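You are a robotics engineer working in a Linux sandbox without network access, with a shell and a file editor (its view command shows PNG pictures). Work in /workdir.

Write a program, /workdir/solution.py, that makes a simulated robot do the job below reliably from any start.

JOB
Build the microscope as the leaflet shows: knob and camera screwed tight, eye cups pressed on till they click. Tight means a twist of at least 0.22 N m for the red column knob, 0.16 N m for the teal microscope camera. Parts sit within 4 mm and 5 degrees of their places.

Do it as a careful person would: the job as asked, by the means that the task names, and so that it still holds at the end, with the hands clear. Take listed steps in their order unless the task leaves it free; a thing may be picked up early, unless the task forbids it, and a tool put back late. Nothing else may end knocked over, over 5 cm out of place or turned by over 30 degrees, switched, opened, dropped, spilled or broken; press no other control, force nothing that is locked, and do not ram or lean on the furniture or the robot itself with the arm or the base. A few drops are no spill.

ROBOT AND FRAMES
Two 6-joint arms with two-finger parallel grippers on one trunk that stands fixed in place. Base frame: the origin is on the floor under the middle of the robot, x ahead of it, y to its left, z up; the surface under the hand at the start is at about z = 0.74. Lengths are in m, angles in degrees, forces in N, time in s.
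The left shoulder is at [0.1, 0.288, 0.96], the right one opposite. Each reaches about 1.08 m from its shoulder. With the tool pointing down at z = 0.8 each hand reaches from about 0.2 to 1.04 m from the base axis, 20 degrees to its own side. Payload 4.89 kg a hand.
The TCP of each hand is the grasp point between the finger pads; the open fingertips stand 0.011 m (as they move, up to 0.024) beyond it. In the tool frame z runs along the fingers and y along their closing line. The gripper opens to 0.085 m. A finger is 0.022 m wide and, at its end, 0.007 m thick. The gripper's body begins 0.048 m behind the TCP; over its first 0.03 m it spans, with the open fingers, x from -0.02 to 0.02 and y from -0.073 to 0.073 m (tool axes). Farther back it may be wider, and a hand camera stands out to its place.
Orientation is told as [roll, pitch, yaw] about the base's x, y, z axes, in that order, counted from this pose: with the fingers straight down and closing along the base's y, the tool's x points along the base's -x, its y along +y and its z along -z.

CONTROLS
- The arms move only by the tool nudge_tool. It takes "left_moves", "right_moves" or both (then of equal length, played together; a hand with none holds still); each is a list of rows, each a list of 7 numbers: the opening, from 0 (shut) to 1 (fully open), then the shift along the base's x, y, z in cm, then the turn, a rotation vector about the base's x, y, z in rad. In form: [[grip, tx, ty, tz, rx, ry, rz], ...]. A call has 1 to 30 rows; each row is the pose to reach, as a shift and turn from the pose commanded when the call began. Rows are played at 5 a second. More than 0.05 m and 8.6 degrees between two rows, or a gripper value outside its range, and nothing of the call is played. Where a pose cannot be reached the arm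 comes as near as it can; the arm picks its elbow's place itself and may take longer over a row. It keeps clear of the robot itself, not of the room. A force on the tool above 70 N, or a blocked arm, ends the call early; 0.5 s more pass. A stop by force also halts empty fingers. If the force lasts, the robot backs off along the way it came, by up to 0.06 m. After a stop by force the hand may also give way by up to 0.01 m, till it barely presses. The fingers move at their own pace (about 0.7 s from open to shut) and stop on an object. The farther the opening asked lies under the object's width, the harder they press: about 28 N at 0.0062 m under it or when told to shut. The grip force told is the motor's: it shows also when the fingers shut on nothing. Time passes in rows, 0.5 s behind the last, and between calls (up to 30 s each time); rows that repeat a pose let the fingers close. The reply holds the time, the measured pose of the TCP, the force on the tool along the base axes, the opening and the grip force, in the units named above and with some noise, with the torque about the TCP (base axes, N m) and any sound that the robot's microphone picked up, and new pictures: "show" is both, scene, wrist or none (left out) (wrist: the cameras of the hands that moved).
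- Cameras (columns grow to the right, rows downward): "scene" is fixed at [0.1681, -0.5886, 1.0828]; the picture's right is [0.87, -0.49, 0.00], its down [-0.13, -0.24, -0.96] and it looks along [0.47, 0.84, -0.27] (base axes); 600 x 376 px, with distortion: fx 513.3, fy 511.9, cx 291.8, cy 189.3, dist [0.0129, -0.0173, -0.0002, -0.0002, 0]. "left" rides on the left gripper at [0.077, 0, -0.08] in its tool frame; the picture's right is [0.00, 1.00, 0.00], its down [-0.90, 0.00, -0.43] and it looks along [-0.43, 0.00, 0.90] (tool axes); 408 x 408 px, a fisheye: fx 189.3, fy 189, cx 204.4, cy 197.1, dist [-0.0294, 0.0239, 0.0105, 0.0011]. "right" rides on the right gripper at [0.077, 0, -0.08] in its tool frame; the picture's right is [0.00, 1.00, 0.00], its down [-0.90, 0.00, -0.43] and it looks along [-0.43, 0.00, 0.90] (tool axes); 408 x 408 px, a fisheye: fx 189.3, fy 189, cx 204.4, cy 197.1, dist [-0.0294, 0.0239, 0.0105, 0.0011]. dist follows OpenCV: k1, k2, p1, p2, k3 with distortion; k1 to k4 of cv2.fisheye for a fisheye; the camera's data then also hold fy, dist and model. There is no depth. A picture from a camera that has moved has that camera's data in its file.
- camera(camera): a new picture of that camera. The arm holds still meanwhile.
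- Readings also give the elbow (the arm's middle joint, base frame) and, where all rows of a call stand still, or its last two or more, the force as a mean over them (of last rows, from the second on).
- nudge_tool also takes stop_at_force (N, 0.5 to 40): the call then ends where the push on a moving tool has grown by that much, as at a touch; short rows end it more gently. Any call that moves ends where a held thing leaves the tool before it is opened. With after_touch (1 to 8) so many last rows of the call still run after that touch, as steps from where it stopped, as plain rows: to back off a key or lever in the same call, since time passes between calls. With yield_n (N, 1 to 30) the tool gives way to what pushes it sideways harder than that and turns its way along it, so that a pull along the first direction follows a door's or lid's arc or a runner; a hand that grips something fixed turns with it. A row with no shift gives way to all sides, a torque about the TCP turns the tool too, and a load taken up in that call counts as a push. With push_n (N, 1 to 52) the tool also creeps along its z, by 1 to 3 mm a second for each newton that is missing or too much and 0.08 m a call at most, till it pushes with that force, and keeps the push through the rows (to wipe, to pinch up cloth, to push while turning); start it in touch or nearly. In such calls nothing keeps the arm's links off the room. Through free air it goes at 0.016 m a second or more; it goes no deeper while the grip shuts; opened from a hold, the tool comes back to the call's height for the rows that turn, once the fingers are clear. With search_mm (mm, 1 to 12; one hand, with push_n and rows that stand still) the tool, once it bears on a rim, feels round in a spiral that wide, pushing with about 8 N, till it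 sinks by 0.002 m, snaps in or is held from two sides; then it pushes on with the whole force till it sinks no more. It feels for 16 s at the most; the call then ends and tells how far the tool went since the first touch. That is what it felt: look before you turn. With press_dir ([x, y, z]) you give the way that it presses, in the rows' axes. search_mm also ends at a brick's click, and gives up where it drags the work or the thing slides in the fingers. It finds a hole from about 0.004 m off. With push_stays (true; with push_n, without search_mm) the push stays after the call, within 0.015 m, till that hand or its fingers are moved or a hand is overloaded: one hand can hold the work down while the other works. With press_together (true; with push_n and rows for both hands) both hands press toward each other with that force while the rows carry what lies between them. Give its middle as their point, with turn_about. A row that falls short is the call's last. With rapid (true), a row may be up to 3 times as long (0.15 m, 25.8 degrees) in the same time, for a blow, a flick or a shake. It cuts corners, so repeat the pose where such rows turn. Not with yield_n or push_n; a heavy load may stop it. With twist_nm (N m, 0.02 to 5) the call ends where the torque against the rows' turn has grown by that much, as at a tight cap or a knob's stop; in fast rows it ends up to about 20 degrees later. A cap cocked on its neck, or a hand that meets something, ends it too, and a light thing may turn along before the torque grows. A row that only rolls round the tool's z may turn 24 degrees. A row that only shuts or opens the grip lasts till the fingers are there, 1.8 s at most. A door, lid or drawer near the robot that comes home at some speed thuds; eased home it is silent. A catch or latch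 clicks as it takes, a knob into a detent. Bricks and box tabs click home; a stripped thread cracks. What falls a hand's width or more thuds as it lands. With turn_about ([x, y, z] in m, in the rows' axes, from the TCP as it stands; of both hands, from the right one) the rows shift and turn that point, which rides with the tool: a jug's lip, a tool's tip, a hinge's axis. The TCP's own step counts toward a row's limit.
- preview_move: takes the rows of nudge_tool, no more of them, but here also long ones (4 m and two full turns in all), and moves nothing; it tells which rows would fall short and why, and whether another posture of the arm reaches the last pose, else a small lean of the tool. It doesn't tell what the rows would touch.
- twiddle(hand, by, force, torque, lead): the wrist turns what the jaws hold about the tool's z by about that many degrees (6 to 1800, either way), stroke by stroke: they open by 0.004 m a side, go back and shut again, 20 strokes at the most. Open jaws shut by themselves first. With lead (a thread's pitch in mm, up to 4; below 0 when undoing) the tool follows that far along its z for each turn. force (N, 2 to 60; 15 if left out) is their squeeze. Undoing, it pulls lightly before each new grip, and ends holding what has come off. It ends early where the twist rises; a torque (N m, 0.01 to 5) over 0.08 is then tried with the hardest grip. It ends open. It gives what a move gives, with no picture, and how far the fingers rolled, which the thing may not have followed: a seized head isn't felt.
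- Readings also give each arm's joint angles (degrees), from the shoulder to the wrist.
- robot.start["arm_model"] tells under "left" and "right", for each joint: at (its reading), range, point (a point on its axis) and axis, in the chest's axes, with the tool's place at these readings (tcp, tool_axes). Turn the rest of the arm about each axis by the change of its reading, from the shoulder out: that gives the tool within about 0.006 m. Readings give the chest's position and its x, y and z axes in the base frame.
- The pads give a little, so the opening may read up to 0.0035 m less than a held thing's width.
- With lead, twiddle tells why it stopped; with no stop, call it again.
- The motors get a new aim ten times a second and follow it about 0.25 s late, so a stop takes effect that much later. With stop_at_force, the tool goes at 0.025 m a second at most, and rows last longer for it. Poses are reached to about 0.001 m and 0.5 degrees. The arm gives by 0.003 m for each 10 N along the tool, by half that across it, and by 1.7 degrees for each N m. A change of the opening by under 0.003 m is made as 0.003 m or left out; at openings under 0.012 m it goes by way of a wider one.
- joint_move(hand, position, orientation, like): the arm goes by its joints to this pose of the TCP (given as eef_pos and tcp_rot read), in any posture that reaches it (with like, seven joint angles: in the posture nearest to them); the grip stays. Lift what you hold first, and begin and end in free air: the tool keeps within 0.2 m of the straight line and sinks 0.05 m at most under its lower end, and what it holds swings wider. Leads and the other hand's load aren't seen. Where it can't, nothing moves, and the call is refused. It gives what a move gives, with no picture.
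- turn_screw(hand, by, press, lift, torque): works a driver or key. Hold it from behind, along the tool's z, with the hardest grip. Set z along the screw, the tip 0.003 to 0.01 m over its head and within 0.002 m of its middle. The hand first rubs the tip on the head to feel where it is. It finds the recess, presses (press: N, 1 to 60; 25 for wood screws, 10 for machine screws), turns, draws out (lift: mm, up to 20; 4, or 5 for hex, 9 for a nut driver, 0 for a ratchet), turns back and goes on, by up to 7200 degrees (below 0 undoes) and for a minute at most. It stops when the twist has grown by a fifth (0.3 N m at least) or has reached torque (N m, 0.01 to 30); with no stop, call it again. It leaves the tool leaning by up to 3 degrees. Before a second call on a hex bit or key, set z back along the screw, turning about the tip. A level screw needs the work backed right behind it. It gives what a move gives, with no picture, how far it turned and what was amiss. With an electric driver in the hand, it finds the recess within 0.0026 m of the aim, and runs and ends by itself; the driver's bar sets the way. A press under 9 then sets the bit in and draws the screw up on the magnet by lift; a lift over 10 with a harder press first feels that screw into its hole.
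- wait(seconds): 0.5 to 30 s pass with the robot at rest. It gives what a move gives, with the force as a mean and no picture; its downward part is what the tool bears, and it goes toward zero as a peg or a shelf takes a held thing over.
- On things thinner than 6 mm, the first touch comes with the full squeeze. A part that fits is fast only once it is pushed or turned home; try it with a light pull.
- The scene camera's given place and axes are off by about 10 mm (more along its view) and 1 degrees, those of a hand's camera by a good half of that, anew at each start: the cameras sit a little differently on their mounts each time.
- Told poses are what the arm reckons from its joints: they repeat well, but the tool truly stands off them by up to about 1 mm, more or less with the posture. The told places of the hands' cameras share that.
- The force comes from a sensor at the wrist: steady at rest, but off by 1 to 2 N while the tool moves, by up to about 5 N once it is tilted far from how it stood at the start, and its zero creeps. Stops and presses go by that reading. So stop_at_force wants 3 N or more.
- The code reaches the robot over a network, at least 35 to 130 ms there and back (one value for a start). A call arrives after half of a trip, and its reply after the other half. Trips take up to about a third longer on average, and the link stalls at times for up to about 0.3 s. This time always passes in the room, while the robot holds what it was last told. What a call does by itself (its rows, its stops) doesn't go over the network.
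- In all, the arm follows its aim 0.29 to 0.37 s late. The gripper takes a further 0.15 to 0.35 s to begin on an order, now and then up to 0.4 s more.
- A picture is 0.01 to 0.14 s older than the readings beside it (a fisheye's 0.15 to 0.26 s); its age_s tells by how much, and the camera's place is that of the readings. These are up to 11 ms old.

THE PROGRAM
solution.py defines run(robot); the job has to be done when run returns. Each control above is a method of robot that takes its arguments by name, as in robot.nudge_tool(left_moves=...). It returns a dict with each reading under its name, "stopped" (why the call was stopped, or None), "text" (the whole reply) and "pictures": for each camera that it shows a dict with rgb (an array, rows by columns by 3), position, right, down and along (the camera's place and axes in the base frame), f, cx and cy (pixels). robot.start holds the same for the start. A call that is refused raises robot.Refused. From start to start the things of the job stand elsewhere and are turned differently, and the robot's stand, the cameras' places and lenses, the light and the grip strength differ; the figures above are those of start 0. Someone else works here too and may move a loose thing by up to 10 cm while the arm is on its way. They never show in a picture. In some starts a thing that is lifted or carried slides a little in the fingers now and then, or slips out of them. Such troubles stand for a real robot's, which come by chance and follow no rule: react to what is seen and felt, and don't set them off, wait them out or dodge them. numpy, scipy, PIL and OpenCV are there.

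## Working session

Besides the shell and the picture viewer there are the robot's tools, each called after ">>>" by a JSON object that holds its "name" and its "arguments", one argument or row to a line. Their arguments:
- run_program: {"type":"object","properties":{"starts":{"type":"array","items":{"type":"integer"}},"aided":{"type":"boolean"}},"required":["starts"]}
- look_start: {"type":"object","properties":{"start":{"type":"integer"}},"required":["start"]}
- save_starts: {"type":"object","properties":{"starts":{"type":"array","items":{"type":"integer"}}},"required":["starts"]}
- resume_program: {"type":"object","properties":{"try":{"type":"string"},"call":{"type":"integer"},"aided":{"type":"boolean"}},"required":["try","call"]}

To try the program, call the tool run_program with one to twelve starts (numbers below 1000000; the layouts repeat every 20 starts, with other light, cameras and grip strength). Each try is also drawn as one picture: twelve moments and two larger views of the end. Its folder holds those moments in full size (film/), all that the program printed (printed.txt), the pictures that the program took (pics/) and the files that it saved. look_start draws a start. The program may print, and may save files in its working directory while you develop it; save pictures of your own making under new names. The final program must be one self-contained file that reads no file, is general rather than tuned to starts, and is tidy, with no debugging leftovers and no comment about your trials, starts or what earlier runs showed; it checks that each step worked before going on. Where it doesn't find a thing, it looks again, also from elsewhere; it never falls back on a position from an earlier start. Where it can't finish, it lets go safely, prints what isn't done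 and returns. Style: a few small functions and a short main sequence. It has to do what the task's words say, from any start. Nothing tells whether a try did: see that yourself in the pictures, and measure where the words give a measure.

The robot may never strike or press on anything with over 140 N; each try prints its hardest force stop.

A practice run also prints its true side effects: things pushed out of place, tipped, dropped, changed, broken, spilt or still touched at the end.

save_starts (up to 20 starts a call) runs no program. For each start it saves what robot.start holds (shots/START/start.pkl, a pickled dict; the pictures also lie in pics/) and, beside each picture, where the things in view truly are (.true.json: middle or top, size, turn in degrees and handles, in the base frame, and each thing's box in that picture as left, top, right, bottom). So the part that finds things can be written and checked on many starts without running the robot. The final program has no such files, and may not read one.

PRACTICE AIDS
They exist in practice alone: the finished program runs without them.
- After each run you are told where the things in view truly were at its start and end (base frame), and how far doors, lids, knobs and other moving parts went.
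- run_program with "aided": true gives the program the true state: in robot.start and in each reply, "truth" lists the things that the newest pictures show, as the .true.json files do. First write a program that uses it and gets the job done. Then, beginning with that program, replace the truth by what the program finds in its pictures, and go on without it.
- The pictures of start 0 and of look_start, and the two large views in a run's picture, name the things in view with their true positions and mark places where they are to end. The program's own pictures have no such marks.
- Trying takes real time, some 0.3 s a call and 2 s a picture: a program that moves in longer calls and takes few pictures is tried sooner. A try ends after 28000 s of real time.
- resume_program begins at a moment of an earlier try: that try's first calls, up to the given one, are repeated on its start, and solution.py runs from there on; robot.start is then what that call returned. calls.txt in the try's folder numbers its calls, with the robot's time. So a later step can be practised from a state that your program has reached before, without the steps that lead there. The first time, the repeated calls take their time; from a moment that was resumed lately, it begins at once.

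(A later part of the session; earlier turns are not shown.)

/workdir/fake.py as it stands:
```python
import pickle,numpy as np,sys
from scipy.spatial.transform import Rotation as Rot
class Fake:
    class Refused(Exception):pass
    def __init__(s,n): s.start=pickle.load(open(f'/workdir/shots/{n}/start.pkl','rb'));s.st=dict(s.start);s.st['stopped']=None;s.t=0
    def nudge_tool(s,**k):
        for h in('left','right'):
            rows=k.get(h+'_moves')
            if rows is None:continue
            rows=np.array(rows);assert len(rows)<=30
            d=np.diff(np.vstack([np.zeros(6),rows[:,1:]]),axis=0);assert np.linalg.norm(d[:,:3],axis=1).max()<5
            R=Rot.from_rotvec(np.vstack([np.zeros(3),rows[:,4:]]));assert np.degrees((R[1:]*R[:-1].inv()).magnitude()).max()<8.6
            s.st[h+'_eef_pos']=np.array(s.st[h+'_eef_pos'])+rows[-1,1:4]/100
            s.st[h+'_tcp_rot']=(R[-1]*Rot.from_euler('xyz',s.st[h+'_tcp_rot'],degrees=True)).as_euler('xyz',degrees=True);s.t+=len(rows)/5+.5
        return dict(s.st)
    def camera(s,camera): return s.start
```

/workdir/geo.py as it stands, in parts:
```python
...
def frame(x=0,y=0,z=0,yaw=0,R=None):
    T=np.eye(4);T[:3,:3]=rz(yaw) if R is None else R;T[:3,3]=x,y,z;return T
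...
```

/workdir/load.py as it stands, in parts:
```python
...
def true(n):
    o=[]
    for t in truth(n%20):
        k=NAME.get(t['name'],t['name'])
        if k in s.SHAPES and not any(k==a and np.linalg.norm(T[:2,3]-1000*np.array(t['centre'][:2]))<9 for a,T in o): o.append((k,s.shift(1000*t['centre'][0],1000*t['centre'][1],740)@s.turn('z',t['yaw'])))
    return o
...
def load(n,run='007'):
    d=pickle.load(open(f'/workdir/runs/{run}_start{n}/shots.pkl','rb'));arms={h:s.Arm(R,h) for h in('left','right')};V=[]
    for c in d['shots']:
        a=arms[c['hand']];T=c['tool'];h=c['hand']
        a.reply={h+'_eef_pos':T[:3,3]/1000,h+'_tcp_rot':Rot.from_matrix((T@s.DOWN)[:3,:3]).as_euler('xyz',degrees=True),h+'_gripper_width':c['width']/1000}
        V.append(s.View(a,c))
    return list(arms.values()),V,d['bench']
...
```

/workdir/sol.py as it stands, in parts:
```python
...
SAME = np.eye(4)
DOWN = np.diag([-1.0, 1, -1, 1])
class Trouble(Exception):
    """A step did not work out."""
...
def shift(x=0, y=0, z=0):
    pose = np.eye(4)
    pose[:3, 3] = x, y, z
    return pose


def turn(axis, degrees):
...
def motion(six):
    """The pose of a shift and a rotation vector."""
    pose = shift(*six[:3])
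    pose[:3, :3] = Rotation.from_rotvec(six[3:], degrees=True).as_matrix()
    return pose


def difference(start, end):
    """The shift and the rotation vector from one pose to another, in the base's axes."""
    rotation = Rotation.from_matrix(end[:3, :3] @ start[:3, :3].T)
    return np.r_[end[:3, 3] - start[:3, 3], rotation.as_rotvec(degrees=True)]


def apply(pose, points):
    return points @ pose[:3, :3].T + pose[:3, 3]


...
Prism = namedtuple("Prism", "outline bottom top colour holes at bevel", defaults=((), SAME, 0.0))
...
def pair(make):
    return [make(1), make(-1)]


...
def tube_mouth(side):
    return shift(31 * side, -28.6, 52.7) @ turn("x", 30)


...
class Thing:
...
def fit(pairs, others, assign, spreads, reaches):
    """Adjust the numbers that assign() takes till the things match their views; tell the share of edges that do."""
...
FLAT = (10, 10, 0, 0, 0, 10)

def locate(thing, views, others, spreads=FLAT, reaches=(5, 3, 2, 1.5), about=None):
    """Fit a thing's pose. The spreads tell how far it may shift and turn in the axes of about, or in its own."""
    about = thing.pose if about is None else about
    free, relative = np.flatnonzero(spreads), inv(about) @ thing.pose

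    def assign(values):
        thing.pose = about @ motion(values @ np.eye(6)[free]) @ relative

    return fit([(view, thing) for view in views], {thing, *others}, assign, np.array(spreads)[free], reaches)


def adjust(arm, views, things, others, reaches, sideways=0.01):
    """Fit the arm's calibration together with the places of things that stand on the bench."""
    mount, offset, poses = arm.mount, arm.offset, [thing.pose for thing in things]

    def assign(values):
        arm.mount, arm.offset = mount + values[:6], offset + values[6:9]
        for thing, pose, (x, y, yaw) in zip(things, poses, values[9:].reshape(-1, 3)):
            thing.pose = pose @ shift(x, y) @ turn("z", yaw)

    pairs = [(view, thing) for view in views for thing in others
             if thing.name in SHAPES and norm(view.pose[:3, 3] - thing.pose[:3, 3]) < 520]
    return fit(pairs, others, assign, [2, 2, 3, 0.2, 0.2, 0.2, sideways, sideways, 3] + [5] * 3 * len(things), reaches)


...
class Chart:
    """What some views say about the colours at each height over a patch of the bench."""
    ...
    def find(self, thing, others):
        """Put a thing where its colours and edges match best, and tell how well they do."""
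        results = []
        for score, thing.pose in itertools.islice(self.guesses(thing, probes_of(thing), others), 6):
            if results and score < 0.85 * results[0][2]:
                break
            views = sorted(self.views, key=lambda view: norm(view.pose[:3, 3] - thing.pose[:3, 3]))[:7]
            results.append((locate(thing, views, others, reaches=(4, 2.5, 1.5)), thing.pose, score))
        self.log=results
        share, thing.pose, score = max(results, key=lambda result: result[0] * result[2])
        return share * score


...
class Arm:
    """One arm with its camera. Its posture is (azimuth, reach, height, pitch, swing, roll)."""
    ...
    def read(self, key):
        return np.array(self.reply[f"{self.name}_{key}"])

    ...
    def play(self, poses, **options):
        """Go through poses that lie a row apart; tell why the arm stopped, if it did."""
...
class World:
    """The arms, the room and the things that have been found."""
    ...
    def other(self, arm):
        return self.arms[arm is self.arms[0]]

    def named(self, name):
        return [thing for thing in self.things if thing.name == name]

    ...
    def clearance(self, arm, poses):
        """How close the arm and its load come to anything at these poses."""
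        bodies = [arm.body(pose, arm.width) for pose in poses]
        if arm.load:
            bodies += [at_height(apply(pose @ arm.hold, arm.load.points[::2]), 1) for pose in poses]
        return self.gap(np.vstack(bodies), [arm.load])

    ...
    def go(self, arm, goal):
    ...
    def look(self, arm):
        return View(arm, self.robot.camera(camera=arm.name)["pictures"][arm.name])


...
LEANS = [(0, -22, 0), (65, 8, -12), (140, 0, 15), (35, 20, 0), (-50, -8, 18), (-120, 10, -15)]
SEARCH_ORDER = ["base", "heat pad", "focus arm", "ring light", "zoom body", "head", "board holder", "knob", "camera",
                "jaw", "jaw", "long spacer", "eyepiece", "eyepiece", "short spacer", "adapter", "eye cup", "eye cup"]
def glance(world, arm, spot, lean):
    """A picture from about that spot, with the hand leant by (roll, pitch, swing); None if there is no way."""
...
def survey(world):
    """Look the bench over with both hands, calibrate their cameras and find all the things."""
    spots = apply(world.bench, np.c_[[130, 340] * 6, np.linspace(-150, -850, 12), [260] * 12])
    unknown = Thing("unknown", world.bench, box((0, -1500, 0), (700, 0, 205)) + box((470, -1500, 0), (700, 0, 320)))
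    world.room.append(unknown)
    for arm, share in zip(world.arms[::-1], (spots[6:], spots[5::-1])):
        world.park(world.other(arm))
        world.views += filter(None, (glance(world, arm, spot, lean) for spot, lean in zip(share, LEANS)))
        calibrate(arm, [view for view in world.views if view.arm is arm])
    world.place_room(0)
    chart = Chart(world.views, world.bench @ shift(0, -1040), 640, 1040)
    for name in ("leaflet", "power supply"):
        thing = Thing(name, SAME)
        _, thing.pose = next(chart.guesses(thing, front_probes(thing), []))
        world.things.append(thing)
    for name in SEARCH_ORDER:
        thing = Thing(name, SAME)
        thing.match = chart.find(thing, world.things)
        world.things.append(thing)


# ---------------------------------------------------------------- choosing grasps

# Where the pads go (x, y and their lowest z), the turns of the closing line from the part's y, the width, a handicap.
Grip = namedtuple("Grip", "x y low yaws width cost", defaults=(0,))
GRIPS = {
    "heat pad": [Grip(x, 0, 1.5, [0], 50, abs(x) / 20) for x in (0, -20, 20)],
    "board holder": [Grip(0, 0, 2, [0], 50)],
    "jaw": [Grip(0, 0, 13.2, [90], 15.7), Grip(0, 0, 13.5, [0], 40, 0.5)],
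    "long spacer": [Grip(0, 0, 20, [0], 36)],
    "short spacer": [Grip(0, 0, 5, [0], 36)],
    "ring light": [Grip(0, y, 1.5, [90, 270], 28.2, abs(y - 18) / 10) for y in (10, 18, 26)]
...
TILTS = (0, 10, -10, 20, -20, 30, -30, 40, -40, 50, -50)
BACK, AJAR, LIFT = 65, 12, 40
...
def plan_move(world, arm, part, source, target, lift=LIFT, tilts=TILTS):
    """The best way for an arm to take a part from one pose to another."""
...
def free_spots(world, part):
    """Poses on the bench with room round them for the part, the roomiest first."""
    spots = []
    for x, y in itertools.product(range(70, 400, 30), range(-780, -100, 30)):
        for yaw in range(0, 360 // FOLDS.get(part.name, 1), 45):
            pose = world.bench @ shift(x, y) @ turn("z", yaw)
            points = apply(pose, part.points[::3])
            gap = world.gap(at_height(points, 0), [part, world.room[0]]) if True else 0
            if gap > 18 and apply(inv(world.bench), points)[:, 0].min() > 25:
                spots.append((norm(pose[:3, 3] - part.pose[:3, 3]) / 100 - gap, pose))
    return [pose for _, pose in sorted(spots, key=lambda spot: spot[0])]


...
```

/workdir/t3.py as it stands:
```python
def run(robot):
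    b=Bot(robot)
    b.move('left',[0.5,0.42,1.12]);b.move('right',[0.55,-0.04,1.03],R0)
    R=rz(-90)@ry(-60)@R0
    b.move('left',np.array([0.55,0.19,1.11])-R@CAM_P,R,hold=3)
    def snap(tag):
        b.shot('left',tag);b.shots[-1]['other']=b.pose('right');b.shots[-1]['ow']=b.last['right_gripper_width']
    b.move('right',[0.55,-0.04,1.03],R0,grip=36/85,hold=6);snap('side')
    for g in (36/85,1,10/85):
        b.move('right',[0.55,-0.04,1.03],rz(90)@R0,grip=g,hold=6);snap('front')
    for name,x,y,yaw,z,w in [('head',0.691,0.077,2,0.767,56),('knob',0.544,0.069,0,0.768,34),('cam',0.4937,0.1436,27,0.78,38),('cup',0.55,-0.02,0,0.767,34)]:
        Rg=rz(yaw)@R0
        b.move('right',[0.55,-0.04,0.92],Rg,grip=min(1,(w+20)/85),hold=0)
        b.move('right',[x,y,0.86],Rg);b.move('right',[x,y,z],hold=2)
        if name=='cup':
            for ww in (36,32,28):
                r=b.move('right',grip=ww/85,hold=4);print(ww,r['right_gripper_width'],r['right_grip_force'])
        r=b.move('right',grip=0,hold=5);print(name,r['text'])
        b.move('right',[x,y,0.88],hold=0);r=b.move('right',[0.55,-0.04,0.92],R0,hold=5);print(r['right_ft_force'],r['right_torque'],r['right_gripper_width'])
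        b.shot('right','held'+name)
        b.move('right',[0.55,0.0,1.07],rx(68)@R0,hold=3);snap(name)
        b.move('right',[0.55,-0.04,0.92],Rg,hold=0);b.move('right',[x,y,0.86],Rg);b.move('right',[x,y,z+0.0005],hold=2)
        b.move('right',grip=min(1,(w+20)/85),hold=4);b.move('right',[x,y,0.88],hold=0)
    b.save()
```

View /workdir/start0/pics/000_scene.png

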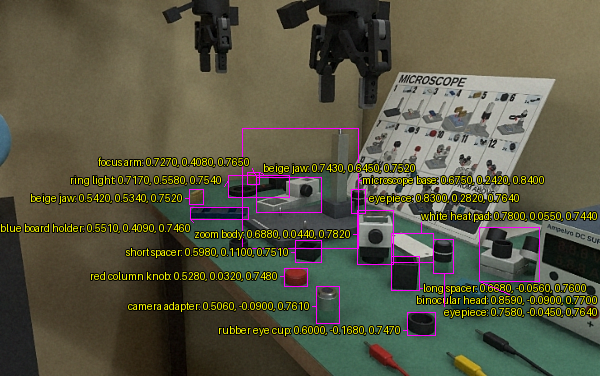

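```bash
cd /workdir && python - <<'EOF'
import re
p='src/m2b_fit.py';s=open(p).read()
old=s[s.index('def locate('):s.index('def adjust(')]
new='''def locate(thing, views, others, spreads=FLAT, reaches=(5, 3, 2, 1.5), about=None, riders=()):
    """Fit a thing's pose. The spreads tell how far it may shift and turn in the axes of about, or in its own."""
    about = thing.pose if about is None else about
    free, relative = np.flatnonzero(spreads), {each: inv(about) @ each.pose for each in (thing, *riders)}

    def assign(values):
        moved = about @ motion(values @ np.eye(6)[free])
        for each, pose in relative.items():
            each.pose = moved @ pose

    return fit(list(itertools.product(views, relative)), {thing, *others}, assign, np.array(spreads)[free], reaches)


'''
s=s.replace(old,new);open(p,'w').write(s)
p='src/m2c_find.py';s=open(p).read()
s=s.replace("        self.log=results\n","");open(p,'w').write(s)
p='src/m4_world.py';s=open(p).read()
s=s.replace("bodies = [arm.body(pose, arm.width) for pose in poses]","bodies = [arm.body(pose, max(arm.width, arm.opening)) for pose in poses]")
s=s.replace("""        thing.match = chart.find(thing, world.things)
        world.things.append(thing)
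""","""        match = chart.find(thing, world.things)
        log("found", name, match, thing.pose)  #D
        world.things.append(thing)
    world.room.remove(unknown)
    world.built = world.named("base")
    world.builder = min(world.arms, key=lambda arm: norm(arm.shoulder - world.built[0].pose[:3, 3]))
    centre = apply(world.built[0].pose, np.array([0, -20, 250]))
    world.views += filter(None, (glance(world, world.builder, centre, lean) for lean in CLOSE_LEANS))
    for arm in world.builder, world.other(world.builder):
        views = [view for view in world.views if view.arm is arm]
        share = adjust(arm, views, world.things[2:] * (arm is world.builder), world.things[2:], (2.5, 1.5, 1.5),
                       0.01 if arm is world.builder else 1)
        log("adjust", arm.name, share, arm.mount, arm.offset)  #D
""")
s=s.replace("SEARCH_ORDER =","CLOSE_LEANS = [(0, -10, 0), (90, 0, 10), (160, 0, 0), (-90, 0, -10)]\nSEARCH_ORDER =")
open(p,'w').write(s)
p='src/m5_plan.py';s=open(p).read()
s=s.replace(" if True else 0","");open(p,'w').write(s)
EOF
cat > src/m6_task.py <<'EOF'


# ---------------------------------------------------------------- taking and fitting parts

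# A part, the part that takes it, its seat in that one's frame, and how deep it goes in.
Step = namedtuple("Step", "part host seat depth")
STEPS = [Step("heat pad", "base", shift(0, -35, 18), 17), Step("board holder", "base", shift(0, -35, 26), 9),
         *pair(lambda s: Step("jaw", "board holder", shift(28 * s), 12)),
         Step("long spacer", "base", shift(0, 75, 48), 140), Step("ring light", "base", shift(0, 12, 88), 100),
         Step("focus arm", "base", shift(0, 15, 116), 72), Step("short spacer", "base", shift(0, 75, 166), 22),
         Step("knob", "base", shift(0, 75, 188), 12), Step("zoom body", "focus arm", shift(0, -50, -15), 33),
         Step("head", "zoom body", shift(0, -5.3, 74.3), 10),
         *pair(lambda s: Step("eyepiece", "head", tube_mouth(s) @ shift(z=-20), 20)),
         *[Step("eye cup", "eyepiece", shift(z=39.5), 9)] * 2,
         Step("adapter", "head", shift(0, 23.3, 31.5), 20), Step("camera", "adapter", shift(z=37.3), 6)]
HOVER = 16
TORQUES = {"knob": 0.3, "camera": 0.22}


def line(start, end, step):
    """Poses from one pose to another, no more than a step apart, with a rest at the end."""
    gap, origin = difference(start, end), start[:3, 3]
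    count = int(max(norm(gap[:3]) / step, norm(gap[3:]) / 5)) + 1
    return [shift(*origin) @ motion(gap * min(1, k / count)) @ shift(*-origin) @ start for k in range(1, count + 2)]


def slide(arm, goal, step=20, **options):
    return arm.play(line(arm.pose, goal, step), **options)


def grip(arm, opening):
    arm.opening = min(85, opening)
    arm.play([arm.pose] * 2)


def take(world, part, plan):
    arm, grasp = plan.arm, plan.grasp
    part.pose, arm.opening = plan.source, min(85, grasp.width + AJAR)
    world.go(arm, part.pose @ grasp.tool @ shift(z=-BACK))
    view = world.look(arm)
    share = locate(part, [view], world.things)
    log("before grasp", share, difference(plan.source, part.pose)); snap(world, view, "pre")  #D
    if share < 0.3:
        raise Trouble(f"the {part.name} is not where it was")
    slide(arm, part.pose @ grasp.tool @ shift(z=-BACK + 5))
    if slide(arm, part.pose @ grasp.tool, stop_at_force=6):
        raise Trouble(f"the hand met something on its way to the {part.name}")
    log("reached", difference(arm.pose, part.pose @ grasp.tool))  #D
    grip(arm, 28 if part.name == "eye cup" else 0)
    log("gripped", arm.width, arm.read("grip_force"), feel(arm), difference(arm.pose, part.pose @ grasp.tool))  #D
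    arm.load, arm.hold = part, inv(arm.pose) @ part.pose
    slide(arm, part.pose @ shift(z=LIFT) @ inv(arm.hold))
    see_hold(world, arm, world.look(arm))


def see_hold(world, arm, view):
    part = arm.load
    part.pose = arm.pose @ arm.hold
    share = locate(part, [view], [], (3, 1, 3, 0.3, 4, 0.3), about=arm.pose)  #D
    log("hold free", share, difference(SAME, inv(arm.pose) @ part.pose @ inv(arm.hold)), arm.width, feel(arm))  #D
    part.pose = arm.pose @ arm.hold  #D
    share = locate(part, [view], [], (2, 1, 0, 0, 0, 0), (3, 2, 1.5), about=arm.pose)
    log("hold flat", share, difference(SAME, inv(arm.pose) @ part.pose @ inv(arm.hold))); snap(world, view, "hold")  #D
    return inv(arm.pose) @ part.pose


def height(arm, seat):
    return (inv(seat) @ arm.pose @ arm.hold)[2, 3]


def lower(arm, seat, z, step, force):
    """Move the load along its seat's axis to a height, or till it bears; tell the height that it got to."""
    goal = shift(*(z - height(arm, seat)) * seat[:3, 2]) @ arm.pose
    stopped = slide(arm, goal, step, stop_at_force=force)
    log("lower", z, "at", difference(SAME, inv(seat) @ arm.pose @ arm.hold), feel(arm), stopped, heard(arm))  #D
    return height(arm, seat)


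def aim(world, arm, host, seat, depth):
    """Bring the load over its seat, by what the camera shows of both; tell the seat's pose."""
    world.go(arm, host.pose @ seat @ shift(z=depth + HOVER) @ inv(arm.hold))
    view, before = world.look(arm), host.pose
    arm.hold = see_hold(world, arm, view)
    share = locate(world.built[0], [view], world.things, (2, 2, 0, 0, 0, 1), (3, 2, 1.5), riders=world.built)
    log("stack", share, difference(SAME, inv(before) @ host.pose))  #D
    if host is not world.built[0]:
        share = locate(host, [view], world.things, (0.5, 0.5, 0, 0, 0, 0.5), (2, 1.5))
        log("host", share, difference(SAME, inv(before) @ host.pose))  #D
    snap(world, view, "hover")  #D
    for z in depth + HOVER - 2, depth + 2:
        slide(arm, host.pose @ seat @ shift(z=z) @ inv(arm.hold), 6)
    return host.pose @ seat


def insert(arm, seat, depth):
    if lower(arm, seat, depth - 4, 1, 4) > depth - 2.5:
        arm.play([arm.pose] * 3, push_n=8, search_mm=3, press_dir=(-seat[:3, 2]).tolist())
        log("search", difference(SAME, inv(seat) @ arm.pose @ arm.hold), feel(arm), arm.reply["text"][-400:])  #D
    if height(arm, seat) > 4:
        lower(arm, seat, 3, 5, 10)
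    if lower(arm, seat, -2.5, 1, 5) > 2:
        raise Trouble(f"the {arm.load.name} did not go in")


def release(world, arm, width):
    part, arm.load = arm.load, None
    part.pose = arm.pose @ arm.hold
    grip(arm, width + AJAR)
    slide(arm, arm.pose @ shift(z=-BACK))
    view, before = world.look(arm), part.pose
    share = locate(part, [view], world.things, (1, 1, 0.3, 0.5, 0.5, 1), (3, 2, 1.5))
    log("released", share, difference(SAME, inv(before) @ part.pose)); snap(world, view, "post")  #D


def mount(world, step):
    """Do one step of the leaflet."""
    hosts = [thing for thing in world.built if thing.name == step.host]
    host = hosts[sum(thing.name == step.part for thing in world.built) % len(hosts)]
    part = next(thing for thing in world.named(step.part) if thing not in world.built)
    tilts = (0,) if part.name in TORQUES else TILTS
    plan = plan_move(world, world.builder, part, part.pose, host.pose @ step.seat, step.depth + HOVER, tilts)
    if not plan.arm:
        raise Trouble(f"the {part.name} is out of reach")
    log("plan", plan.cost, difference(DOWN, plan.grasp.tool), plan.grasp.width)  #D
    arm = plan.arm
    take(world, part, plan)
    seat = aim(world, arm, host, inv(host.pose) @ plan.target, step.depth)
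    checkpoint(world, "aimed")  #D
    if part.name in TORQUES:
        lower(arm, seat, -1, 1, 4)
        arm.reply = world.robot.twiddle(hand=arm.name, by=1800, torque=TORQUES[part.name], lead=1.0)
        log("twiddle", difference(SAME, inv(seat) @ arm.pose @ arm.hold), arm.reply["text"])  #D
    else:
        insert(arm, seat, step.depth)
    release(world, arm, plan.grasp.width)
    if part.name == "board holder" or part.name == "zoom body":
        part.pose = min((part.pose @ turn("z", yaw) for yaw in (0, 180)), key=lambda p: norm(difference(p, host.pose)[3:]))
    world.built.append(part)
EOF
cat > src/dev.py <<'EOF'


import pickle, time, traceback, base64, os
_LOG = open("log.txt", "w")
_SNAPS = []
class Counting:
    def __init__(self, robot, n=0):
        self._r, self.n, self.start, self.Refused, self.last = robot, n, robot.start, robot.Refused, robot.start
    def __getattr__(self, k):
        f = getattr(self._r, k)
        def call(**a):
            self.n += 1
            r = f(**a)
            self.last = r
            if r.get("sound") or r.get("sounds"): log("SOUND", r.get("sound"), r.get("sounds"))
            return r
        return call
_R = None
def fmt(a):
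    if isinstance(a, np.ndarray):
        if a.shape == (4, 4): a = difference(SAME, a)
        return "[" + " ".join(f"{v:.2f}" for v in a.ravel()) + "]"
    return f"{a:.2f}" if isinstance(a, (float, np.floating)) else str(a)
def log(*a):
    print(f"{_R.n:4d} {_R.last.get('time', 0):6.1f}", *map(fmt, a), file=_LOG, flush=True)
def feel(arm):
    return np.r_[arm.read("ft_force"), arm.read("torque")]
def heard(arm):
    return {k: v for k, v in arm.reply.items() if "sound" in k or "hear" in k} or ""
def state(world):
    T = world.things
    return dict(bench=world.bench, room=[(t.name, t.pose, [tuple(p) for p in t.shape]) for t in world.room],
                things=[(t.name, t.pose) for t in T], built=[T.index(t) for t in world.built],
                builder=world.arms.index(world.builder),
                arms=[(a.mount, a.offset, a.opening, T.index(a.load) if a.load else None, a.hold) for a in world.arms])
def restore(robot, s):
    w = World.__new__(World)
    w.robot, w.arms, w.views, w.bench = robot, [Arm(robot, "left"), Arm(robot, "right")], [], s["bench"]
    w.room = [Thing(n, p, [Prism(*q) for q in sh]) for n, p, sh in s["room"]]
    w.things = [Thing(n, p) for n, p in s["things"]]
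    w.built, w.builder = [w.things[i] for i in s["built"]], w.arms[s["builder"]]
    for a, (a.mount, a.offset, a.opening, load, a.hold) in zip(w.arms, s["arms"]):
        a.load = None if load is None else w.things[load]
    return w
def snap(world, view, tag):
    _SNAPS.append(dict(tag=tag, n=_R.n, picture=view.lens, hand=view.arm.name, tool=view.tool, width=view.width,
                       state=state(world), truth=_R.last.get("truth")))
def checkpoint(world, tag):
    pickle.dump(state(world), open(f"state_{_R.n}.pkl", "wb"))
    log("CHECKPOINT", tag)
def dev_run(robot, body, resume=None):
    global _R
    _R = Counting(robot, resume[0] if resume else 0)
    world = restore(_R, pickle.loads(base64.b64decode(resume[1]))) if resume else None
    try:
        body(_R, world)
    except Exception:
        log(traceback.format_exc())
        print(traceback.format_exc()[-500:])
    pickle.dump(_SNAPS, open("snaps.pkl", "wb"))
    print("calls", _R.n, "cpu", round(time.process_time()))
EOF
cat > src/d_main.py <<'EOF'
def body(robot, world):
    if world is None:
        world = World(robot)
        survey(world)
        pickle.dump([dict(v.lens, hand=v.arm.name, tool=v.tool, width=v.width) for v in world.views], open("views.pkl", "wb"))
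    for step in STEPS[len(world.built) - 1:LAST]:
        checkpoint(world, "==== " + step.part)
        mount(world, step)
    checkpoint(world, "end")
def run(robot):
    dev_run(robot, body, RESUME)
EOF
cat > mk.py <<'EOF'
"""python mk.py [last] [rundir call] [main=file]"""
import sys,base64,re
M="m1_geo m1b_parts m2_view m2b_fit m2c_find m3_arm m4_world m5_plan m6_task".split()
import os
M+=[m for m in ("m7_main",) if os.path.exists(f'/workdir/src/{m}.py')]
src=''.join(open(f'/workdir/src/{m}.py').read() for m in M)
a=[x for x in sys.argv[1:] if '=' not in x];kw=dict(x.split('=') for x in sys.argv[1:] if '=' in x)
clean=''.join(l for l in src.splitlines(True) if not l.rstrip().endswith('#D'))
open('/workdir/sol.py','w').write(clean)
if a and a[0]=='final':
    open('/workdir/solution.py','w').write(clean);sys.exit()
last=int(a[0]) if a else 17
res='None'
if len(a)>2: res=repr((int(a[2]),base64.b64encode(open(f'/workdir/runs/{a[1]}/state_{a[2]}.pkl','rb').read())))
open('/workdir/solution.py','w').write(src+open('/workdir/src/dev.py').read()+f'LAST={last}\nRESUME={res}\n'+open(f"/workdir/src/{kw.get('main','d_main')}.py").read())
EOF
python mk.py 9 && python -c "import ast;ast.parse(open('solution.py').read())" && head -20 runs/007_start100/calls.txt | cut -c1-200
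```

```text
1 2.6 s nudge_tool
2 4.9 s nudge_tool
3 5.0 s camera
4 8.1 s nudge_tool
5 8.2 s camera
6 11.8 s nudge_tool
7 11.8 s camera
8 16.4 s nudge_tool
9 16.4 s camera
10 19.9 s nudge_tool
11 20.0 s camera
12 23.8 s nudge_tool
13 23.8 s camera
14 28.0 s nudge_tool
15 31.7 s nudge_tool
16 31.8 s camera
17 35.1 s nudge_tool
18 35.2 s camera
19 38.7 s nudge_tool
20 38.8 s camera
```

```bash
cd /workdir && python mk.py 17
```

```text
(no output)
```

>>> {"name": "run_program", "arguments": {
  "starts": [100,111,101,103]
}}

```text
start 100: the program ran to its end; ended at 51 s after 25 calls; force stops 0; side effects: none; picture: runs/009_start100/film.png
truly, at the start (base frame, m): microscope base middle [0.675, 0.242, 0.84], turned -90.0 degrees; white heat pad middle [0.78, 0.055, 0.744], turned -96.0 degrees; blue board holder middle [0.551, 0.409, 0.746], turned -31.0 degrees; beige jaw middle [0.743, 0.645, 0.752], turned 121.0 degrees; beige jaw middle [0.542, 0.534, 0.752], turned -46.0 degrees; long spacer middle [0.668, -0.056, 0.76], turned -36.0 degrees; ring light middle [0.717, 0.558, 0.754], turned -84.0 degrees; focus arm middle [0.727, 0.408, 0.765], turned -73.0 degrees; short spacer middle [0.598, 0.11, 0.751], turned 127.0 degrees; zoom body middle [0.688, 0.044, 0.782], turned -125.0 degrees; binocular head middle [0.859, -0.09, 0.77], turned 105.0 degrees; eyepiece middle [0.83, 0.282, 0.764], turned 171.0 degrees; eyepiece middle [0.758, -0.045, 0.764], turned 26.0 degrees; camera adapter middle [0.506, -0.09, 0.761], turned 7.0 degrees; red column knob middle [0.528, 0.032, 0.748], turned -89.0 degrees; rubber eye cup middle [0.6, -0.168, 0.747], turned 172.0 degrees
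truly, at the end (base frame, m): microscope base middle [0.675, 0.242, 0.84], turned -90.0 degrees; white heat pad middle [0.78, 0.055, 0.744], turned -96.0 degrees; blue board holder middle [0.551, 0.409, 0.746], turned -31.0 degrees; beige jaw middle [0.743, 0.645, 0.752], turned 121.0 degrees; long spacer middle [0.668, -0.056, 0.76], turned -36.0 degrees; ring light middle [0.717, 0.558, 0.754], turned -84.0 degrees; focus arm middle [0.727, 0.408, 0.765], turned -73.0 degrees; short spacer middle [0.598, 0.11, 0.751], turned 127.0 degrees; zoom body middle [0.688, 0.044, 0.782], turned -125.0 degrees; binocular head middle [0.859, -0.09, 0.77], turned 105.0 degrees; eyepiece middle [0.83, 0.282, 0.764], turned 171.0 degrees; eyepiece middle [0.758, -0.045, 0.764], turned 26.0 degrees; camera adapter middle [0.506, -0.09, 0.761], turned 7.0 degrees; red column knob middle [0.528, 0.032, 0.748], turned -89.0 degrees; rubber eye cup middle [0.6, -0.168, 0.747], turned 172.0 degrees; rubber eye cup middle [0.507, 0.204, 0.747], turned -173.0 degrees
Traceback (most recent call last):
  File "solution.py", line 1089, in dev_run
    body(_R, world)
    ~~~~^^^^^^^^^^^
  File "solution.py", line 1100, in body
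    survey(world)
    ~~~~~~^^^^^^^
  File "solution.py", line 771, in survey
    world.room.remove(unknown)
    ~~~~~~~~~~~~~~~~~^^^^^^^^^
ValueError: list.remove(x): x not in list

calls 25 cpu 35

start 111: the program ran to its end; ended at 54 s after 26 calls; force stops 0; side effects: none; picture: runs/009_start111/film.png
truly, at the start (base frame, m): microscope base middle [0.557, 0.348, 0.84], turned -92.0 degrees; white heat pad middle [0.723, 0.191, 0.744], turned -87.0 degrees; blue board holder middle [0.442, 0.546, 0.746], turned 97.0 degrees; beige jaw middle [0.425, 0.719, 0.752], turned -43.0 degrees; beige jaw middle [0.389, 0.434, 0.752], turned -168.0 degrees; long spacer middle [0.476, 0.163, 0.76], turned -153.0 degrees; ring light middle [0.571, 0.668, 0.754], turned 88.0 degrees; focus arm middle [0.578, 0.559, 0.765], turned -100.0 degrees; short spacer middle [0.388, 0.137, 0.751], turned 3.0 degrees; zoom body middle [0.613, 0.181, 0.782], turned -89.0 degrees; binocular head middle [0.788, 0.004, 0.77], turned -35.0 degrees; eyepiece middle [0.641, 0.081, 0.764], turned -30.0 degrees; eyepiece middle [0.534, 0.18, 0.764], turned -173.0 degrees; camera adapter middle [0.417, -0.012, 0.761], turned -86.0 degrees; red column knob middle [0.524, 0.007, 0.748], turned -174.0 degrees; rubber eye cup middle [0.377, 0.23, 0.747], turned -116.0 degrees
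truly, at the end (base frame, m): microscope base middle [0.557, 0.348, 0.84], turned -92.0 degrees; white heat pad middle [0.723, 0.191, 0.744], turned -87.0 degrees; blue board holder middle [0.442, 0.546, 0.746], turned 97.0 degrees; beige jaw middle [0.425, 0.719, 0.752], turned -43.0 degrees; beige jaw middle [0.389, 0.434, 0.752], turned -168.0 degrees; long spacer middle [0.476, 0.163, 0.76], turned -153.0 degrees; ring light middle [0.571, 0.668, 0.754], turned 88.0 degrees; focus arm middle [0.578, 0.559, 0.765], turned -100.0 degrees; short spacer middle [0.388, 0.137, 0.751], turned 3.0 degrees; zoom body middle [0.613, 0.181, 0.782], turned -89.0 degrees; binocular head middle [0.788, 0.004, 0.77], turned -35.0 degrees; eyepiece middle [0.641, 0.081, 0.764], turned -30.0 degrees; eyepiece middle [0.534, 0.18, 0.764], turned -173.0 degrees; camera adapter middle [0.417, -0.012, 0.761], turned -86.0 degrees; red column knob middle [0.524, 0.007, 0.748], turned -174.0 degrees; rubber eye cup middle [0.377, 0.23, 0.747], turned -116.0 degrees
Traceback (most recent call last):
  File "solution.py", line 1089, in dev_run
    body(_R, world)
    ~~~~^^^^^^^^^^^
  File "solution.py", line 1100, in body
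    survey(world)
    ~~~~~~^^^^^^^
  File "solution.py", line 771, in survey
    world.room.remove(unknown)
    ~~~~~~~~~~~~~~~~~^^^^^^^^^
ValueError: list.remove(x): x not in list

calls 26 cpu 35

start 101: the program ran to its end; ended at 55 s after 26 calls; force stops 0; side effects: none; picture: runs/009_start101/film.png
truly, at the start (base frame, m): microscope base middle [0.653, 0.303, 0.84], turned -85.0 degrees; white heat pad middle [0.76, 0.15, 0.744], turned -164.0 degrees; blue board holder middle [0.502, 0.549, 0.746], turned -159.0 degrees; beige jaw middle [0.469, 0.654, 0.752], turned -5.0 degrees; beige jaw middle [0.497, 0.394, 0.752], turned -90.0 degrees; long spacer middle [0.482, 0.331, 0.76], turned 155.0 degrees; ring light middle [0.652, 0.626, 0.754], turned 7.0 degrees; focus arm middle [0.695, 0.48, 0.765], turned -88.0 degrees; short spacer middle [0.49, -0.063, 0.751], turned 22.0 degrees; zoom body middle [0.629, 0.132, 0.782], turned -117.0 degrees; binocular head middle [0.704, 0.006, 0.77], turned -33.0 degrees; eyepiece middle [0.781, -0.113, 0.764], turned -41.0 degrees; eyepiece middle [0.669, -0.129, 0.764], turned -107.0 degrees; camera adapter middle [0.54, 0.164, 0.761], turned 47.0 degrees; red column knob middle [0.543, 0.061, 0.748], turned -75.0 degrees; rubber eye cup middle [0.589, -0.123, 0.747], turned -129.0 degrees
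truly, at the end (base frame, m): microscope base middle [0.653, 0.303, 0.84], turned -85.0 degrees; white heat pad middle [0.76, 0.15, 0.744], turned -164.0 degrees; blue board holder middle [0.502, 0.549, 0.746], turned -159.0 degrees; beige jaw middle [0.469, 0.654, 0.752], turned -5.0 degrees; beige jaw middle [0.497, 0.394, 0.752], turned -90.0 degrees; long spacer middle [0.482, 0.331, 0.76], turned 155.0 degrees; ring light middle [0.652, 0.626, 0.754], turned 7.0 degrees; focus arm middle [0.695, 0.48, 0.765], turned -88.0 degrees; short spacer middle [0.49, -0.063, 0.751], turned 22.0 degrees; zoom body middle [0.629, 0.132, 0.782], turned -117.0 degrees; binocular head middle [0.704, 0.006, 0.77], turned -33.0 degrees; eyepiece middle [0.781, -0.113, 0.764], turned -41.0 degrees; eyepiece middle [0.669, -0.129, 0.764], turned -107.0 degrees; camera adapter middle [0.54, 0.164, 0.761], turned 47.0 degrees; red column knob middle [0.543, 0.061, 0.748], turned -75.0 degrees; rubber eye cup middle [0.589, -0.123, 0.747], turned -129.0 degrees
Traceback (most recent call last):
  File "solution.py", line 1089, in dev_run
    body(_R, world)
    ~~~~^^^^^^^^^^^
  File "solution.py", line 1100, in body
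    survey(world)
    ~~~~~~^^^^^^^
  File "solution.py", line 771, in survey
    world.room.remove(unknown)
    ~~~~~~~~~~~~~~~~~^^^^^^^^^
ValueError: list.remove(x): x not in list

calls 26 cpu 35

start 103: the program ran to its end; ended at 54 s after 26 calls; force stops 0; side effects: none; picture: runs/009_start103/film.png
truly, at the start (base frame, m): microscope base middle [0.647, 0.293, 0.84], turned -85.0 degrees; white heat pad middle [0.609, 0.113, 0.744], turned 4.0 degrees; blue board holder middle [0.464, 0.219, 0.746], turned 96.0 degrees; beige jaw middle [0.577, 0.507, 0.752], turned 107.0 degrees; beige jaw middle [0.505, 0.573, 0.752], turned -154.0 degrees; long spacer middle [0.479, 0.066, 0.76], turned 12.0 degrees; ring light middle [0.669, 0.614, 0.754], turned -69.0 degrees; focus arm middle [0.731, 0.473, 0.765], turned -85.0 degrees; short spacer middle [0.565, -0.07, 0.751], turned -142.0 degrees; zoom body middle [0.471, 0.421, 0.782], turned 14.0 degrees; binocular head middle [0.881, -0.058, 0.77], turned -179.0 degrees; eyepiece middle [0.757, 0.124, 0.764], turned -159.0 degrees; eyepiece middle [0.759, -0.021, 0.764], turned -67.0 degrees; camera adapter middle [0.797, 0.037, 0.761], turned 131.0 degrees; red column knob middle [0.537, -0.143, 0.748], turned -97.0 degrees; rubber eye cup middle [0.461, -0.068, 0.747], turned 85.0 degrees
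truly, at the end (base frame, m): microscope base middle [0.647, 0.293, 0.84], turned -85.0 degrees; white heat pad middle [0.609, 0.113, 0.744], turned 4.0 degrees; blue board holder middle [0.464, 0.219, 0.746], turned 96.0 degrees; beige jaw middle [0.577, 0.507, 0.752], turned 107.0 degrees; beige jaw middle [0.505, 0.573, 0.752], turned -154.0 degrees; long spacer middle [0.479, 0.066, 0.76], turned 12.0 degrees; ring light middle [0.669, 0.614, 0.754], turned -69.0 degrees; focus arm middle [0.731, 0.473, 0.765], turned -85.0 degrees; short spacer middle [0.565, -0.07, 0.751], turned -142.0 degrees; zoom body middle [0.471, 0.421, 0.782], turned 14.0 degrees; binocular head middle [0.881, -0.058, 0.77], turned -179.0 degrees; eyepiece middle [0.757, 0.124, 0.764], turned -159.0 degrees; eyepiece middle [0.759, -0.021, 0.764], turned -67.0 degrees; camera adapter middle [0.797, 0.037, 0.761], turned 131.0 degrees; red column knob middle [0.537, -0.143, 0.748], turned -97.0 degrees; rubber eye cup middle [0.461, -0.068, 0.747], turned 85.0 degrees
Traceback (most recent call last):
  File "solution.py", line 1089, in dev_run
    body(_R, world)
    ~~~~^^^^^^^^^^^
  File "solution.py", line 1100, in body
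    survey(world)
    ~~~~~~^^^^^^^
  File "solution.py", line 771, in survey
    world.room.remove(unknown)
    ~~~~~~~~~~~~~~~~~^^^^^^^^^
ValueError: list.remove(x): x not in list

calls 26 cpu 35
```

```bash
cd /workdir && export OMP_NUM_THREADS=1 OPENBLAS_NUM_THREADS=1 && sed -i '/world.room.remove(unknown)/d' src/m4_world.py && cat runs/009_start101/log.txt | head -20 | cut -c1-100; cat runs/009_start103/log.txt | head -18| cut -c1-100
cat > smoke.py <<'EOF'
"""offline smoke test of solution.py with a kinematic robot and no vision"""
import sys,os,pickle,numpy as np,importlib.util
sys.path.insert(0,'/workdir');os.makedirs('/tmp/smoke',exist_ok=True);os.chdir('/tmp/smoke')
import fake
spec=importlib.util.spec_from_file_location('S','/workdir/solution.py');S=importlib.util.module_from_spec(spec);spec.loader.exec_module(S)
os.chdir('/workdir');import load;os.chdir('/tmp/smoke')
n=int(sys.argv[1]);T=load.true(n)
class F(fake.Fake):
    def twiddle(s,**k):return dict(s.st,text='')
    def wait(s,**k):return dict(s.st,text='')
    def nudge_tool(s,**k):
        r=super().nudge_tool(**k)
        for h in('left','right'):
            if k.get(h+'_moves'):s.st[h+'_gripper_width']=max(k[h+'_moves'][-1][0]*.085,0)
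        return dict(s.st,text='',time=s.t)
S.locate=lambda *a,**k:.8
S.calibrate=lambda *a,**k:0
S.adjust=lambda *a,**k:.8
used=[]
def find(self,thing,others):
    for i,(k,P) in enumerate(T):
        if k==thing.name and i not in used:used.append(i);thing.pose=P;return .8
    thing.pose=self.frame@S.shift(40,200+60*len(used));used.append(-1);return .8
def guesses(self,thing,*a):yield .5,self.frame@S.shift(0,1040)@(S.shift(550,-430) if thing.name=='leaflet' else S.shift(398,-956))@S.turn('z',-90)
S.Chart.find=find;S.Chart.guesses=guesses
S.run(F(n))
EOF
python mk.py 17 && python smoke.py 0; tail -5 /tmp/smoke/log.txt
```

```text
  26    0.0 found base 0.21 [652.49 306.33 740.00 0.00 0.00 -85.07]
  26    0.0 found heat pad 0.74 [760.63 150.18 740.00 0.00 0.00 15.66]
  26    0.0 found focus arm 0.59 [694.35 478.08 740.00 0.00 0.00 -88.06]
  26    0.0 found ring light 0.57 [650.91 623.78 740.00 0.00 0.00 6.84]
  26    0.0 found zoom body 0.57 [628.82 132.06 740.00 0.00 0.00 62.60]
  26    0.0 found head 0.41 [705.48 7.37 740.00 0.00 0.00 -33.17]
  26    0.0 found board holder 0.59 [501.34 547.72 740.00 0.00 0.00 20.99]
  26    0.0 found knob 0.79 [544.09 60.96 740.00 0.00 0.00 0.00]
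  26    0.0 found camera 0.62 [602.39 -6.93 740.00 0.00 0.00 6.11]
  26    0.0 found jaw 0.55 [496.61 393.11 740.00 0.00 0.00 89.13]
  26    0.0 found jaw 0.52 [469.06 651.76 740.00 0.00 0.00 -4.99]
  26    0.0 found long spacer 0.51 [481.72 329.42 740.00 0.00 0.00 65.09]
  26    0.0 found eyepiece 0.50 [669.94 -128.90 740.00 0.00 0.00 0.01]
  26    0.0 found eyepiece 0.40 [782.25 -112.82 740.00 0.00 0.00 0.00]
  26    0.0 found short spacer 0.60 [490.67 -62.59 740.00 0.00 0.00 22.24]
  26    0.0 found adapter 0.51 [540.86 164.92 740.00 0.00 0.00 0.01]
  26    0.0 found eye cup 0.48 [589.32 -122.02 740.00 0.00 0.00 0.00]
  26    0.0 found eye cup 0.47 [460.58 187.28 740.00 0.00 0.00 0.00]
  26    0.0 Traceback (most recent call last):
  File "solution.py", line 1089, in dev_run
  26    0.0 found base 0.36 [646.50 293.98 740.00 0.00 0.00 -85.10]
  26    0.0 found heat pad 0.77 [608.69 112.49 740.00 0.00 0.00 3.84]
  26    0.0 found focus arm 0.59 [729.66 472.31 740.00 0.00 0.00 -84.56]
  26    0.0 found ring light 0.53 [668.38 613.76 740.00 0.00 0.00 -68.81]
  26    0.0 found zoom body 0.42 [471.30 420.71 740.00 0.00 0.00 14.20]
  26    0.0 found head 0.35 [880.83 -60.18 740.00 -0.00 -0.00 -179.37]
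  26    0.0 found board holder 0.62 [464.73 219.43 740.00 0.00 0.00 96.48]
  26    0.0 found knob 0.78 [537.49 -142.23 740.00 0.00 0.00 -0.00]
  26    0.0 found camera 0.46 [652.33 2.36 740.00 0.00 0.00 73.67]
  26    0.0 found jaw 0.58 [576.38 507.19 740.00 0.00 0.00 107.34]
  26    0.0 found jaw 0.56 [504.54 572.83 740.00 0.00 0.00 26.31]
  26    0.0 found long spacer 0.59 [479.85 65.82 740.00 0.00 0.00 11.67]
  26    0.0 found eyepiece 0.49 [759.07 -21.72 740.00 0.00 0.00 9.96]
  26    0.0 found eyepiece 0.40 [756.28 123.88 740.00 0.00 0.00 -0.00]
  26    0.0 found short spacer 0.60 [565.15 -69.74 740.00 0.00 0.00 37.50]
  26    0.0 found adapter 0.52 [797.45 35.83 740.00 0.00 0.00 0.01]
  26    0.0 found eye cup 0.46 [462.28 -67.41 740.00 0.00 0.00 0.00]
  26    0.0 found eye cup 0.46 [578.65 -4.50 740.00 0.00 0.00 -0.01]
Traceback (most recent call last):
  File "/workdir/solution.py", line 1088, in dev_run
    body(_R, world)
    ~~~~^^^^^^^^^^^
  File "/workdir/solution.py", line 1103, in body
    mount(world, step)
    ~~~~~^^^^^^^^^^^^^
  File "/workdir/solution.py", line 1017, in mount
    raise Trouble(f"the {part.name} is out of reach")
S.Trouble: the eye cup is out of reach

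calls 274 cpu 13
    ~~~~~^^^^^^^^^^^^^
  File "/workdir/solution.py", line 1017, in mount
    raise Trouble(f"the {part.name} is out of reach")
S.Trouble: the eye cup is out of reach
```

>>> {"name": "run_program", "arguments": {
  "starts": [100,111,101]
}}

```text
start 100: the program ran to its end; ended at 197 s after 77 calls; force stops 0; side effects: ms jaw1 is still touched; picture: runs/010_start100/film.png
truly, at the start (base frame, m): microscope base middle [0.675, 0.242, 0.84], turned -90.0 degrees; white heat pad middle [0.78, 0.055, 0.744], turned -96.0 degrees; blue board holder middle [0.551, 0.409, 0.746], turned -31.0 degrees; beige jaw middle [0.743, 0.645, 0.752], turned 121.0 degrees; beige jaw middle [0.542, 0.534, 0.752], turned -46.0 degrees; long spacer middle [0.668, -0.056, 0.76], turned -36.0 degrees; ring light middle [0.717, 0.558, 0.754], turned -84.0 degrees; focus arm middle [0.727, 0.408, 0.765], turned -73.0 degrees; short spacer middle [0.598, 0.11, 0.751], turned 127.0 degrees; zoom body middle [0.688, 0.044, 0.782], turned -125.0 degrees; binocular head middle [0.859, -0.09, 0.77], turned 105.0 degrees; eyepiece middle [0.83, 0.282, 0.764], turned 171.0 degrees; eyepiece middle [0.758, -0.045, 0.764], turned 26.0 degrees; camera adapter middle [0.506, -0.09, 0.761], turned 7.0 degrees; red column knob middle [0.528, 0.032, 0.748], turned -89.0 degrees; rubber eye cup middle [0.6, -0.168, 0.747], turned 172.0 degrees
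truly, at the end (base frame, m): microscope base middle [0.675, 0.242, 0.84], turned -90.0 degrees; white heat pad middle [0.64, 0.242, 0.762], turned 90.0 degrees; blue board holder middle [0.64, 0.243, 0.772], turned -90.0 degrees; beige jaw middle [0.743, 0.645, 0.752], turned 121.0 degrees; beige jaw middle [0.54, 0.536, 0.793], turned -46.0 degrees; long spacer middle [0.668, -0.056, 0.76], turned -36.0 degrees; ring light middle [0.717, 0.558, 0.754], turned -84.0 degrees; focus arm middle [0.727, 0.408, 0.765], turned -73.0 degrees; short spacer middle [0.598, 0.11, 0.751], turned 127.0 degrees; zoom body middle [0.688, 0.044, 0.782], turned -125.0 degrees; binocular head middle [0.859, -0.09, 0.77], turned 105.0 degrees; eyepiece middle [0.83, 0.282, 0.764], turned 171.0 degrees; eyepiece middle [0.758, -0.045, 0.764], turned 26.0 degrees; camera adapter middle [0.506, -0.09, 0.761], turned 7.0 degrees; red column knob middle [0.528, 0.032, 0.748], turned -89.0 degrees; rubber eye cup middle [0.6, -0.168, 0.747], turned 172.0 degrees
    mount(world, step)
    ~~~~~^^^^^^^^^^^^^
  File "solution.py", line 1021, in mount
    seat = aim(world, arm, host, inv(host.pose) @ plan.target, step.depth)
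  File "solution.py", line 975, in aim
    world.go(arm, host.pose @ seat @ shift(z=depth + HOVER) @ inv(arm.hold))
    ~~~~~~~~^^^^^^^^^^^^^^^^^^^^^^^^^^^^^^^^^^^^^^^^^^^^^^^^^^^^^^^^^^^^^^^^
  File "solution.py", line 707, in go
    raise Trouble(f"the {arm.name} arm has no free way")
<run_path>.Trouble: the left arm has no free way

calls 77 cpu 42

start 111: the program ran to its end; ended at 472 s after 205 calls; force stops 0; side effects: ms zoom is still touched; picture: runs/010_start111/film.png
truly, at the start (base frame, m): microscope base middle [0.557, 0.348, 0.84], turned -92.0 degrees; white heat pad middle [0.723, 0.191, 0.744], turned -87.0 degrees; blue board holder middle [0.442, 0.546, 0.746], turned 97.0 degrees; beige jaw middle [0.425, 0.719, 0.752], turned -43.0 degrees; beige jaw middle [0.389, 0.434, 0.752], turned -168.0 degrees; long spacer middle [0.476, 0.163, 0.76], turned -153.0 degrees; ring light middle [0.571, 0.668, 0.754], turned 88.0 degrees; focus arm middle [0.578, 0.559, 0.765], turned -100.0 degrees; short spacer middle [0.388, 0.137, 0.751], turned 3.0 degrees; zoom body middle [0.613, 0.181, 0.782], turned -89.0 degrees; binocular head middle [0.788, 0.004, 0.77], turned -35.0 degrees; eyepiece middle [0.641, 0.081, 0.764], turned -30.0 degrees; eyepiece middle [0.534, 0.18, 0.764], turned -173.0 degrees; camera adapter middle [0.417, -0.012, 0.761], turned -86.0 degrees; red column knob middle [0.524, 0.007, 0.748], turned -174.0 degrees; rubber eye cup middle [0.377, 0.23, 0.747], turned -116.0 degrees
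truly, at the end (base frame, m): microscope base middle [0.557, 0.348, 0.84], turned -92.0 degrees; white heat pad middle [0.522, 0.349, 0.762], turned 88.0 degrees; blue board holder middle [0.521, 0.349, 0.772], turned 88.0 degrees; beige jaw middle [0.522, 0.377, 0.778], turned -92.0 degrees; beige jaw middle [0.52, 0.321, 0.778], turned 87.0 degrees; long spacer middle [0.632, 0.345, 0.808], turned -92.0 degrees; ring light middle [0.569, 0.348, 0.841], turned -92.0 degrees; focus arm middle [0.572, 0.348, 0.88], turned -92.0 degrees; short spacer middle [0.632, 0.345, 0.917], turned -2.0 degrees; zoom body middle [0.522, 0.349, 0.899], turned 88.0 degrees; binocular head middle [0.788, 0.004, 0.77], turned -35.0 degrees; eyepiece middle [0.641, 0.081, 0.764], turned -30.0 degrees; eyepiece middle [0.534, 0.18, 0.764], turned -173.0 degrees; camera adapter middle [0.417, -0.012, 0.761], turned -86.0 degrees; red column knob middle [0.632, 0.345, 0.94], turned -109.0 degrees; rubber eye cup middle [0.377, 0.23, 0.747], turned -116.0 degrees
Traceback (most recent call last):
  File "solution.py", line 1088, in dev_run
    body(_R, world)
    ~~~~^^^^^^^^^^^
  File "solution.py", line 1103, in body
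    mount(world, step)
    ~~~~~^^^^^^^^^^^^^
  File "solution.py", line 1028, in mount
    insert(arm, seat, step.depth)
    ~~~~~~^^^^^^^^^^^^^^^^^^^^^^^
  File "solution.py", line 996, in insert
    raise Trouble(f"the {arm.load.name} did not go in")
<run_path>.Trouble: the zoom body did not go in

calls 205 cpu 48

start 101: the program ran to its end; ended at 215 s after 83 calls; force stops 0; side effects: ms holder is still touched; ms jaw0 is still touched; picture: runs/010_start101/film.png
truly, at the start (base frame, m): microscope base middle [0.653, 0.303, 0.84], turned -85.0 degrees; white heat pad middle [0.76, 0.15, 0.744], turned -164.0 degrees; blue board holder middle [0.502, 0.549, 0.746], turned -159.0 degrees; beige jaw middle [0.469, 0.654, 0.752], turned -5.0 degrees; beige jaw middle [0.497, 0.394, 0.752], turned -90.0 degrees; long spacer middle [0.482, 0.331, 0.76], turned 155.0 degrees; ring light middle [0.652, 0.626, 0.754], turned 7.0 degrees; focus arm middle [0.695, 0.48, 0.765], turned -88.0 degrees; short spacer middle [0.49, -0.063, 0.751], turned 22.0 degrees; zoom body middle [0.629, 0.132, 0.782], turned -117.0 degrees; binocular head middle [0.704, 0.006, 0.77], turned -33.0 degrees; eyepiece middle [0.781, -0.113, 0.764], turned -41.0 degrees; eyepiece middle [0.669, -0.129, 0.764], turned -107.0 degrees; camera adapter middle [0.54, 0.164, 0.761], turned 47.0 degrees; red column knob middle [0.543, 0.061, 0.748], turned -75.0 degrees; rubber eye cup middle [0.589, -0.123, 0.747], turned -129.0 degrees
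truly, at the end (base frame, m): microscope base middle [0.653, 0.303, 0.84], turned -85.0 degrees; white heat pad middle [0.618, 0.3, 0.762], turned 95.0 degrees; blue board holder middle [0.618, 0.3, 0.772], turned 95.0 degrees; beige jaw middle [0.621, 0.272, 0.78], turned -84.0 degrees; beige jaw middle [0.497, 0.394, 0.752], turned -90.0 degrees; long spacer middle [0.482, 0.331, 0.76], turned 155.0 degrees; ring light middle [0.652, 0.626, 0.754], turned 7.0 degrees; focus arm middle [0.695, 0.48, 0.765], turned -88.0 degrees; short spacer middle [0.49, -0.063, 0.751], turned 22.0 degrees; zoom body middle [0.629, 0.132, 0.782], turned -117.0 degrees; binocular head middle [0.704, 0.006, 0.77], turned -33.0 degrees; eyepiece middle [0.781, -0.113, 0.764], turned -41.0 degrees; eyepiece middle [0.669, -0.129, 0.764], turned -107.0 degrees; camera adapter middle [0.54, 0.164, 0.761], turned 47.0 degrees; red column knob middle [0.543, 0.061, 0.748], turned -75.0 degrees; rubber eye cup middle [0.589, -0.123, 0.747], turned -129.0 degrees
Traceback (most recent call last):
  File "solution.py", line 1088, in dev_run
    body(_R, world)
    ~~~~^^^^^^^^^^^
  File "solution.py", line 1103, in body
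    mount(world, step)
    ~~~~~^^^^^^^^^^^^^
  File "solution.py", line 1028, in mount
    insert(arm, seat, step.depth)
    ~~~~~~^^^^^^^^^^^^^^^^^^^^^^^
  File "solution.py", line 996, in insert
    raise Trouble(f"the {arm.load.name} did not go in")
<run_path>.Trouble: the jaw did not go in

calls 83 cpu 39
```

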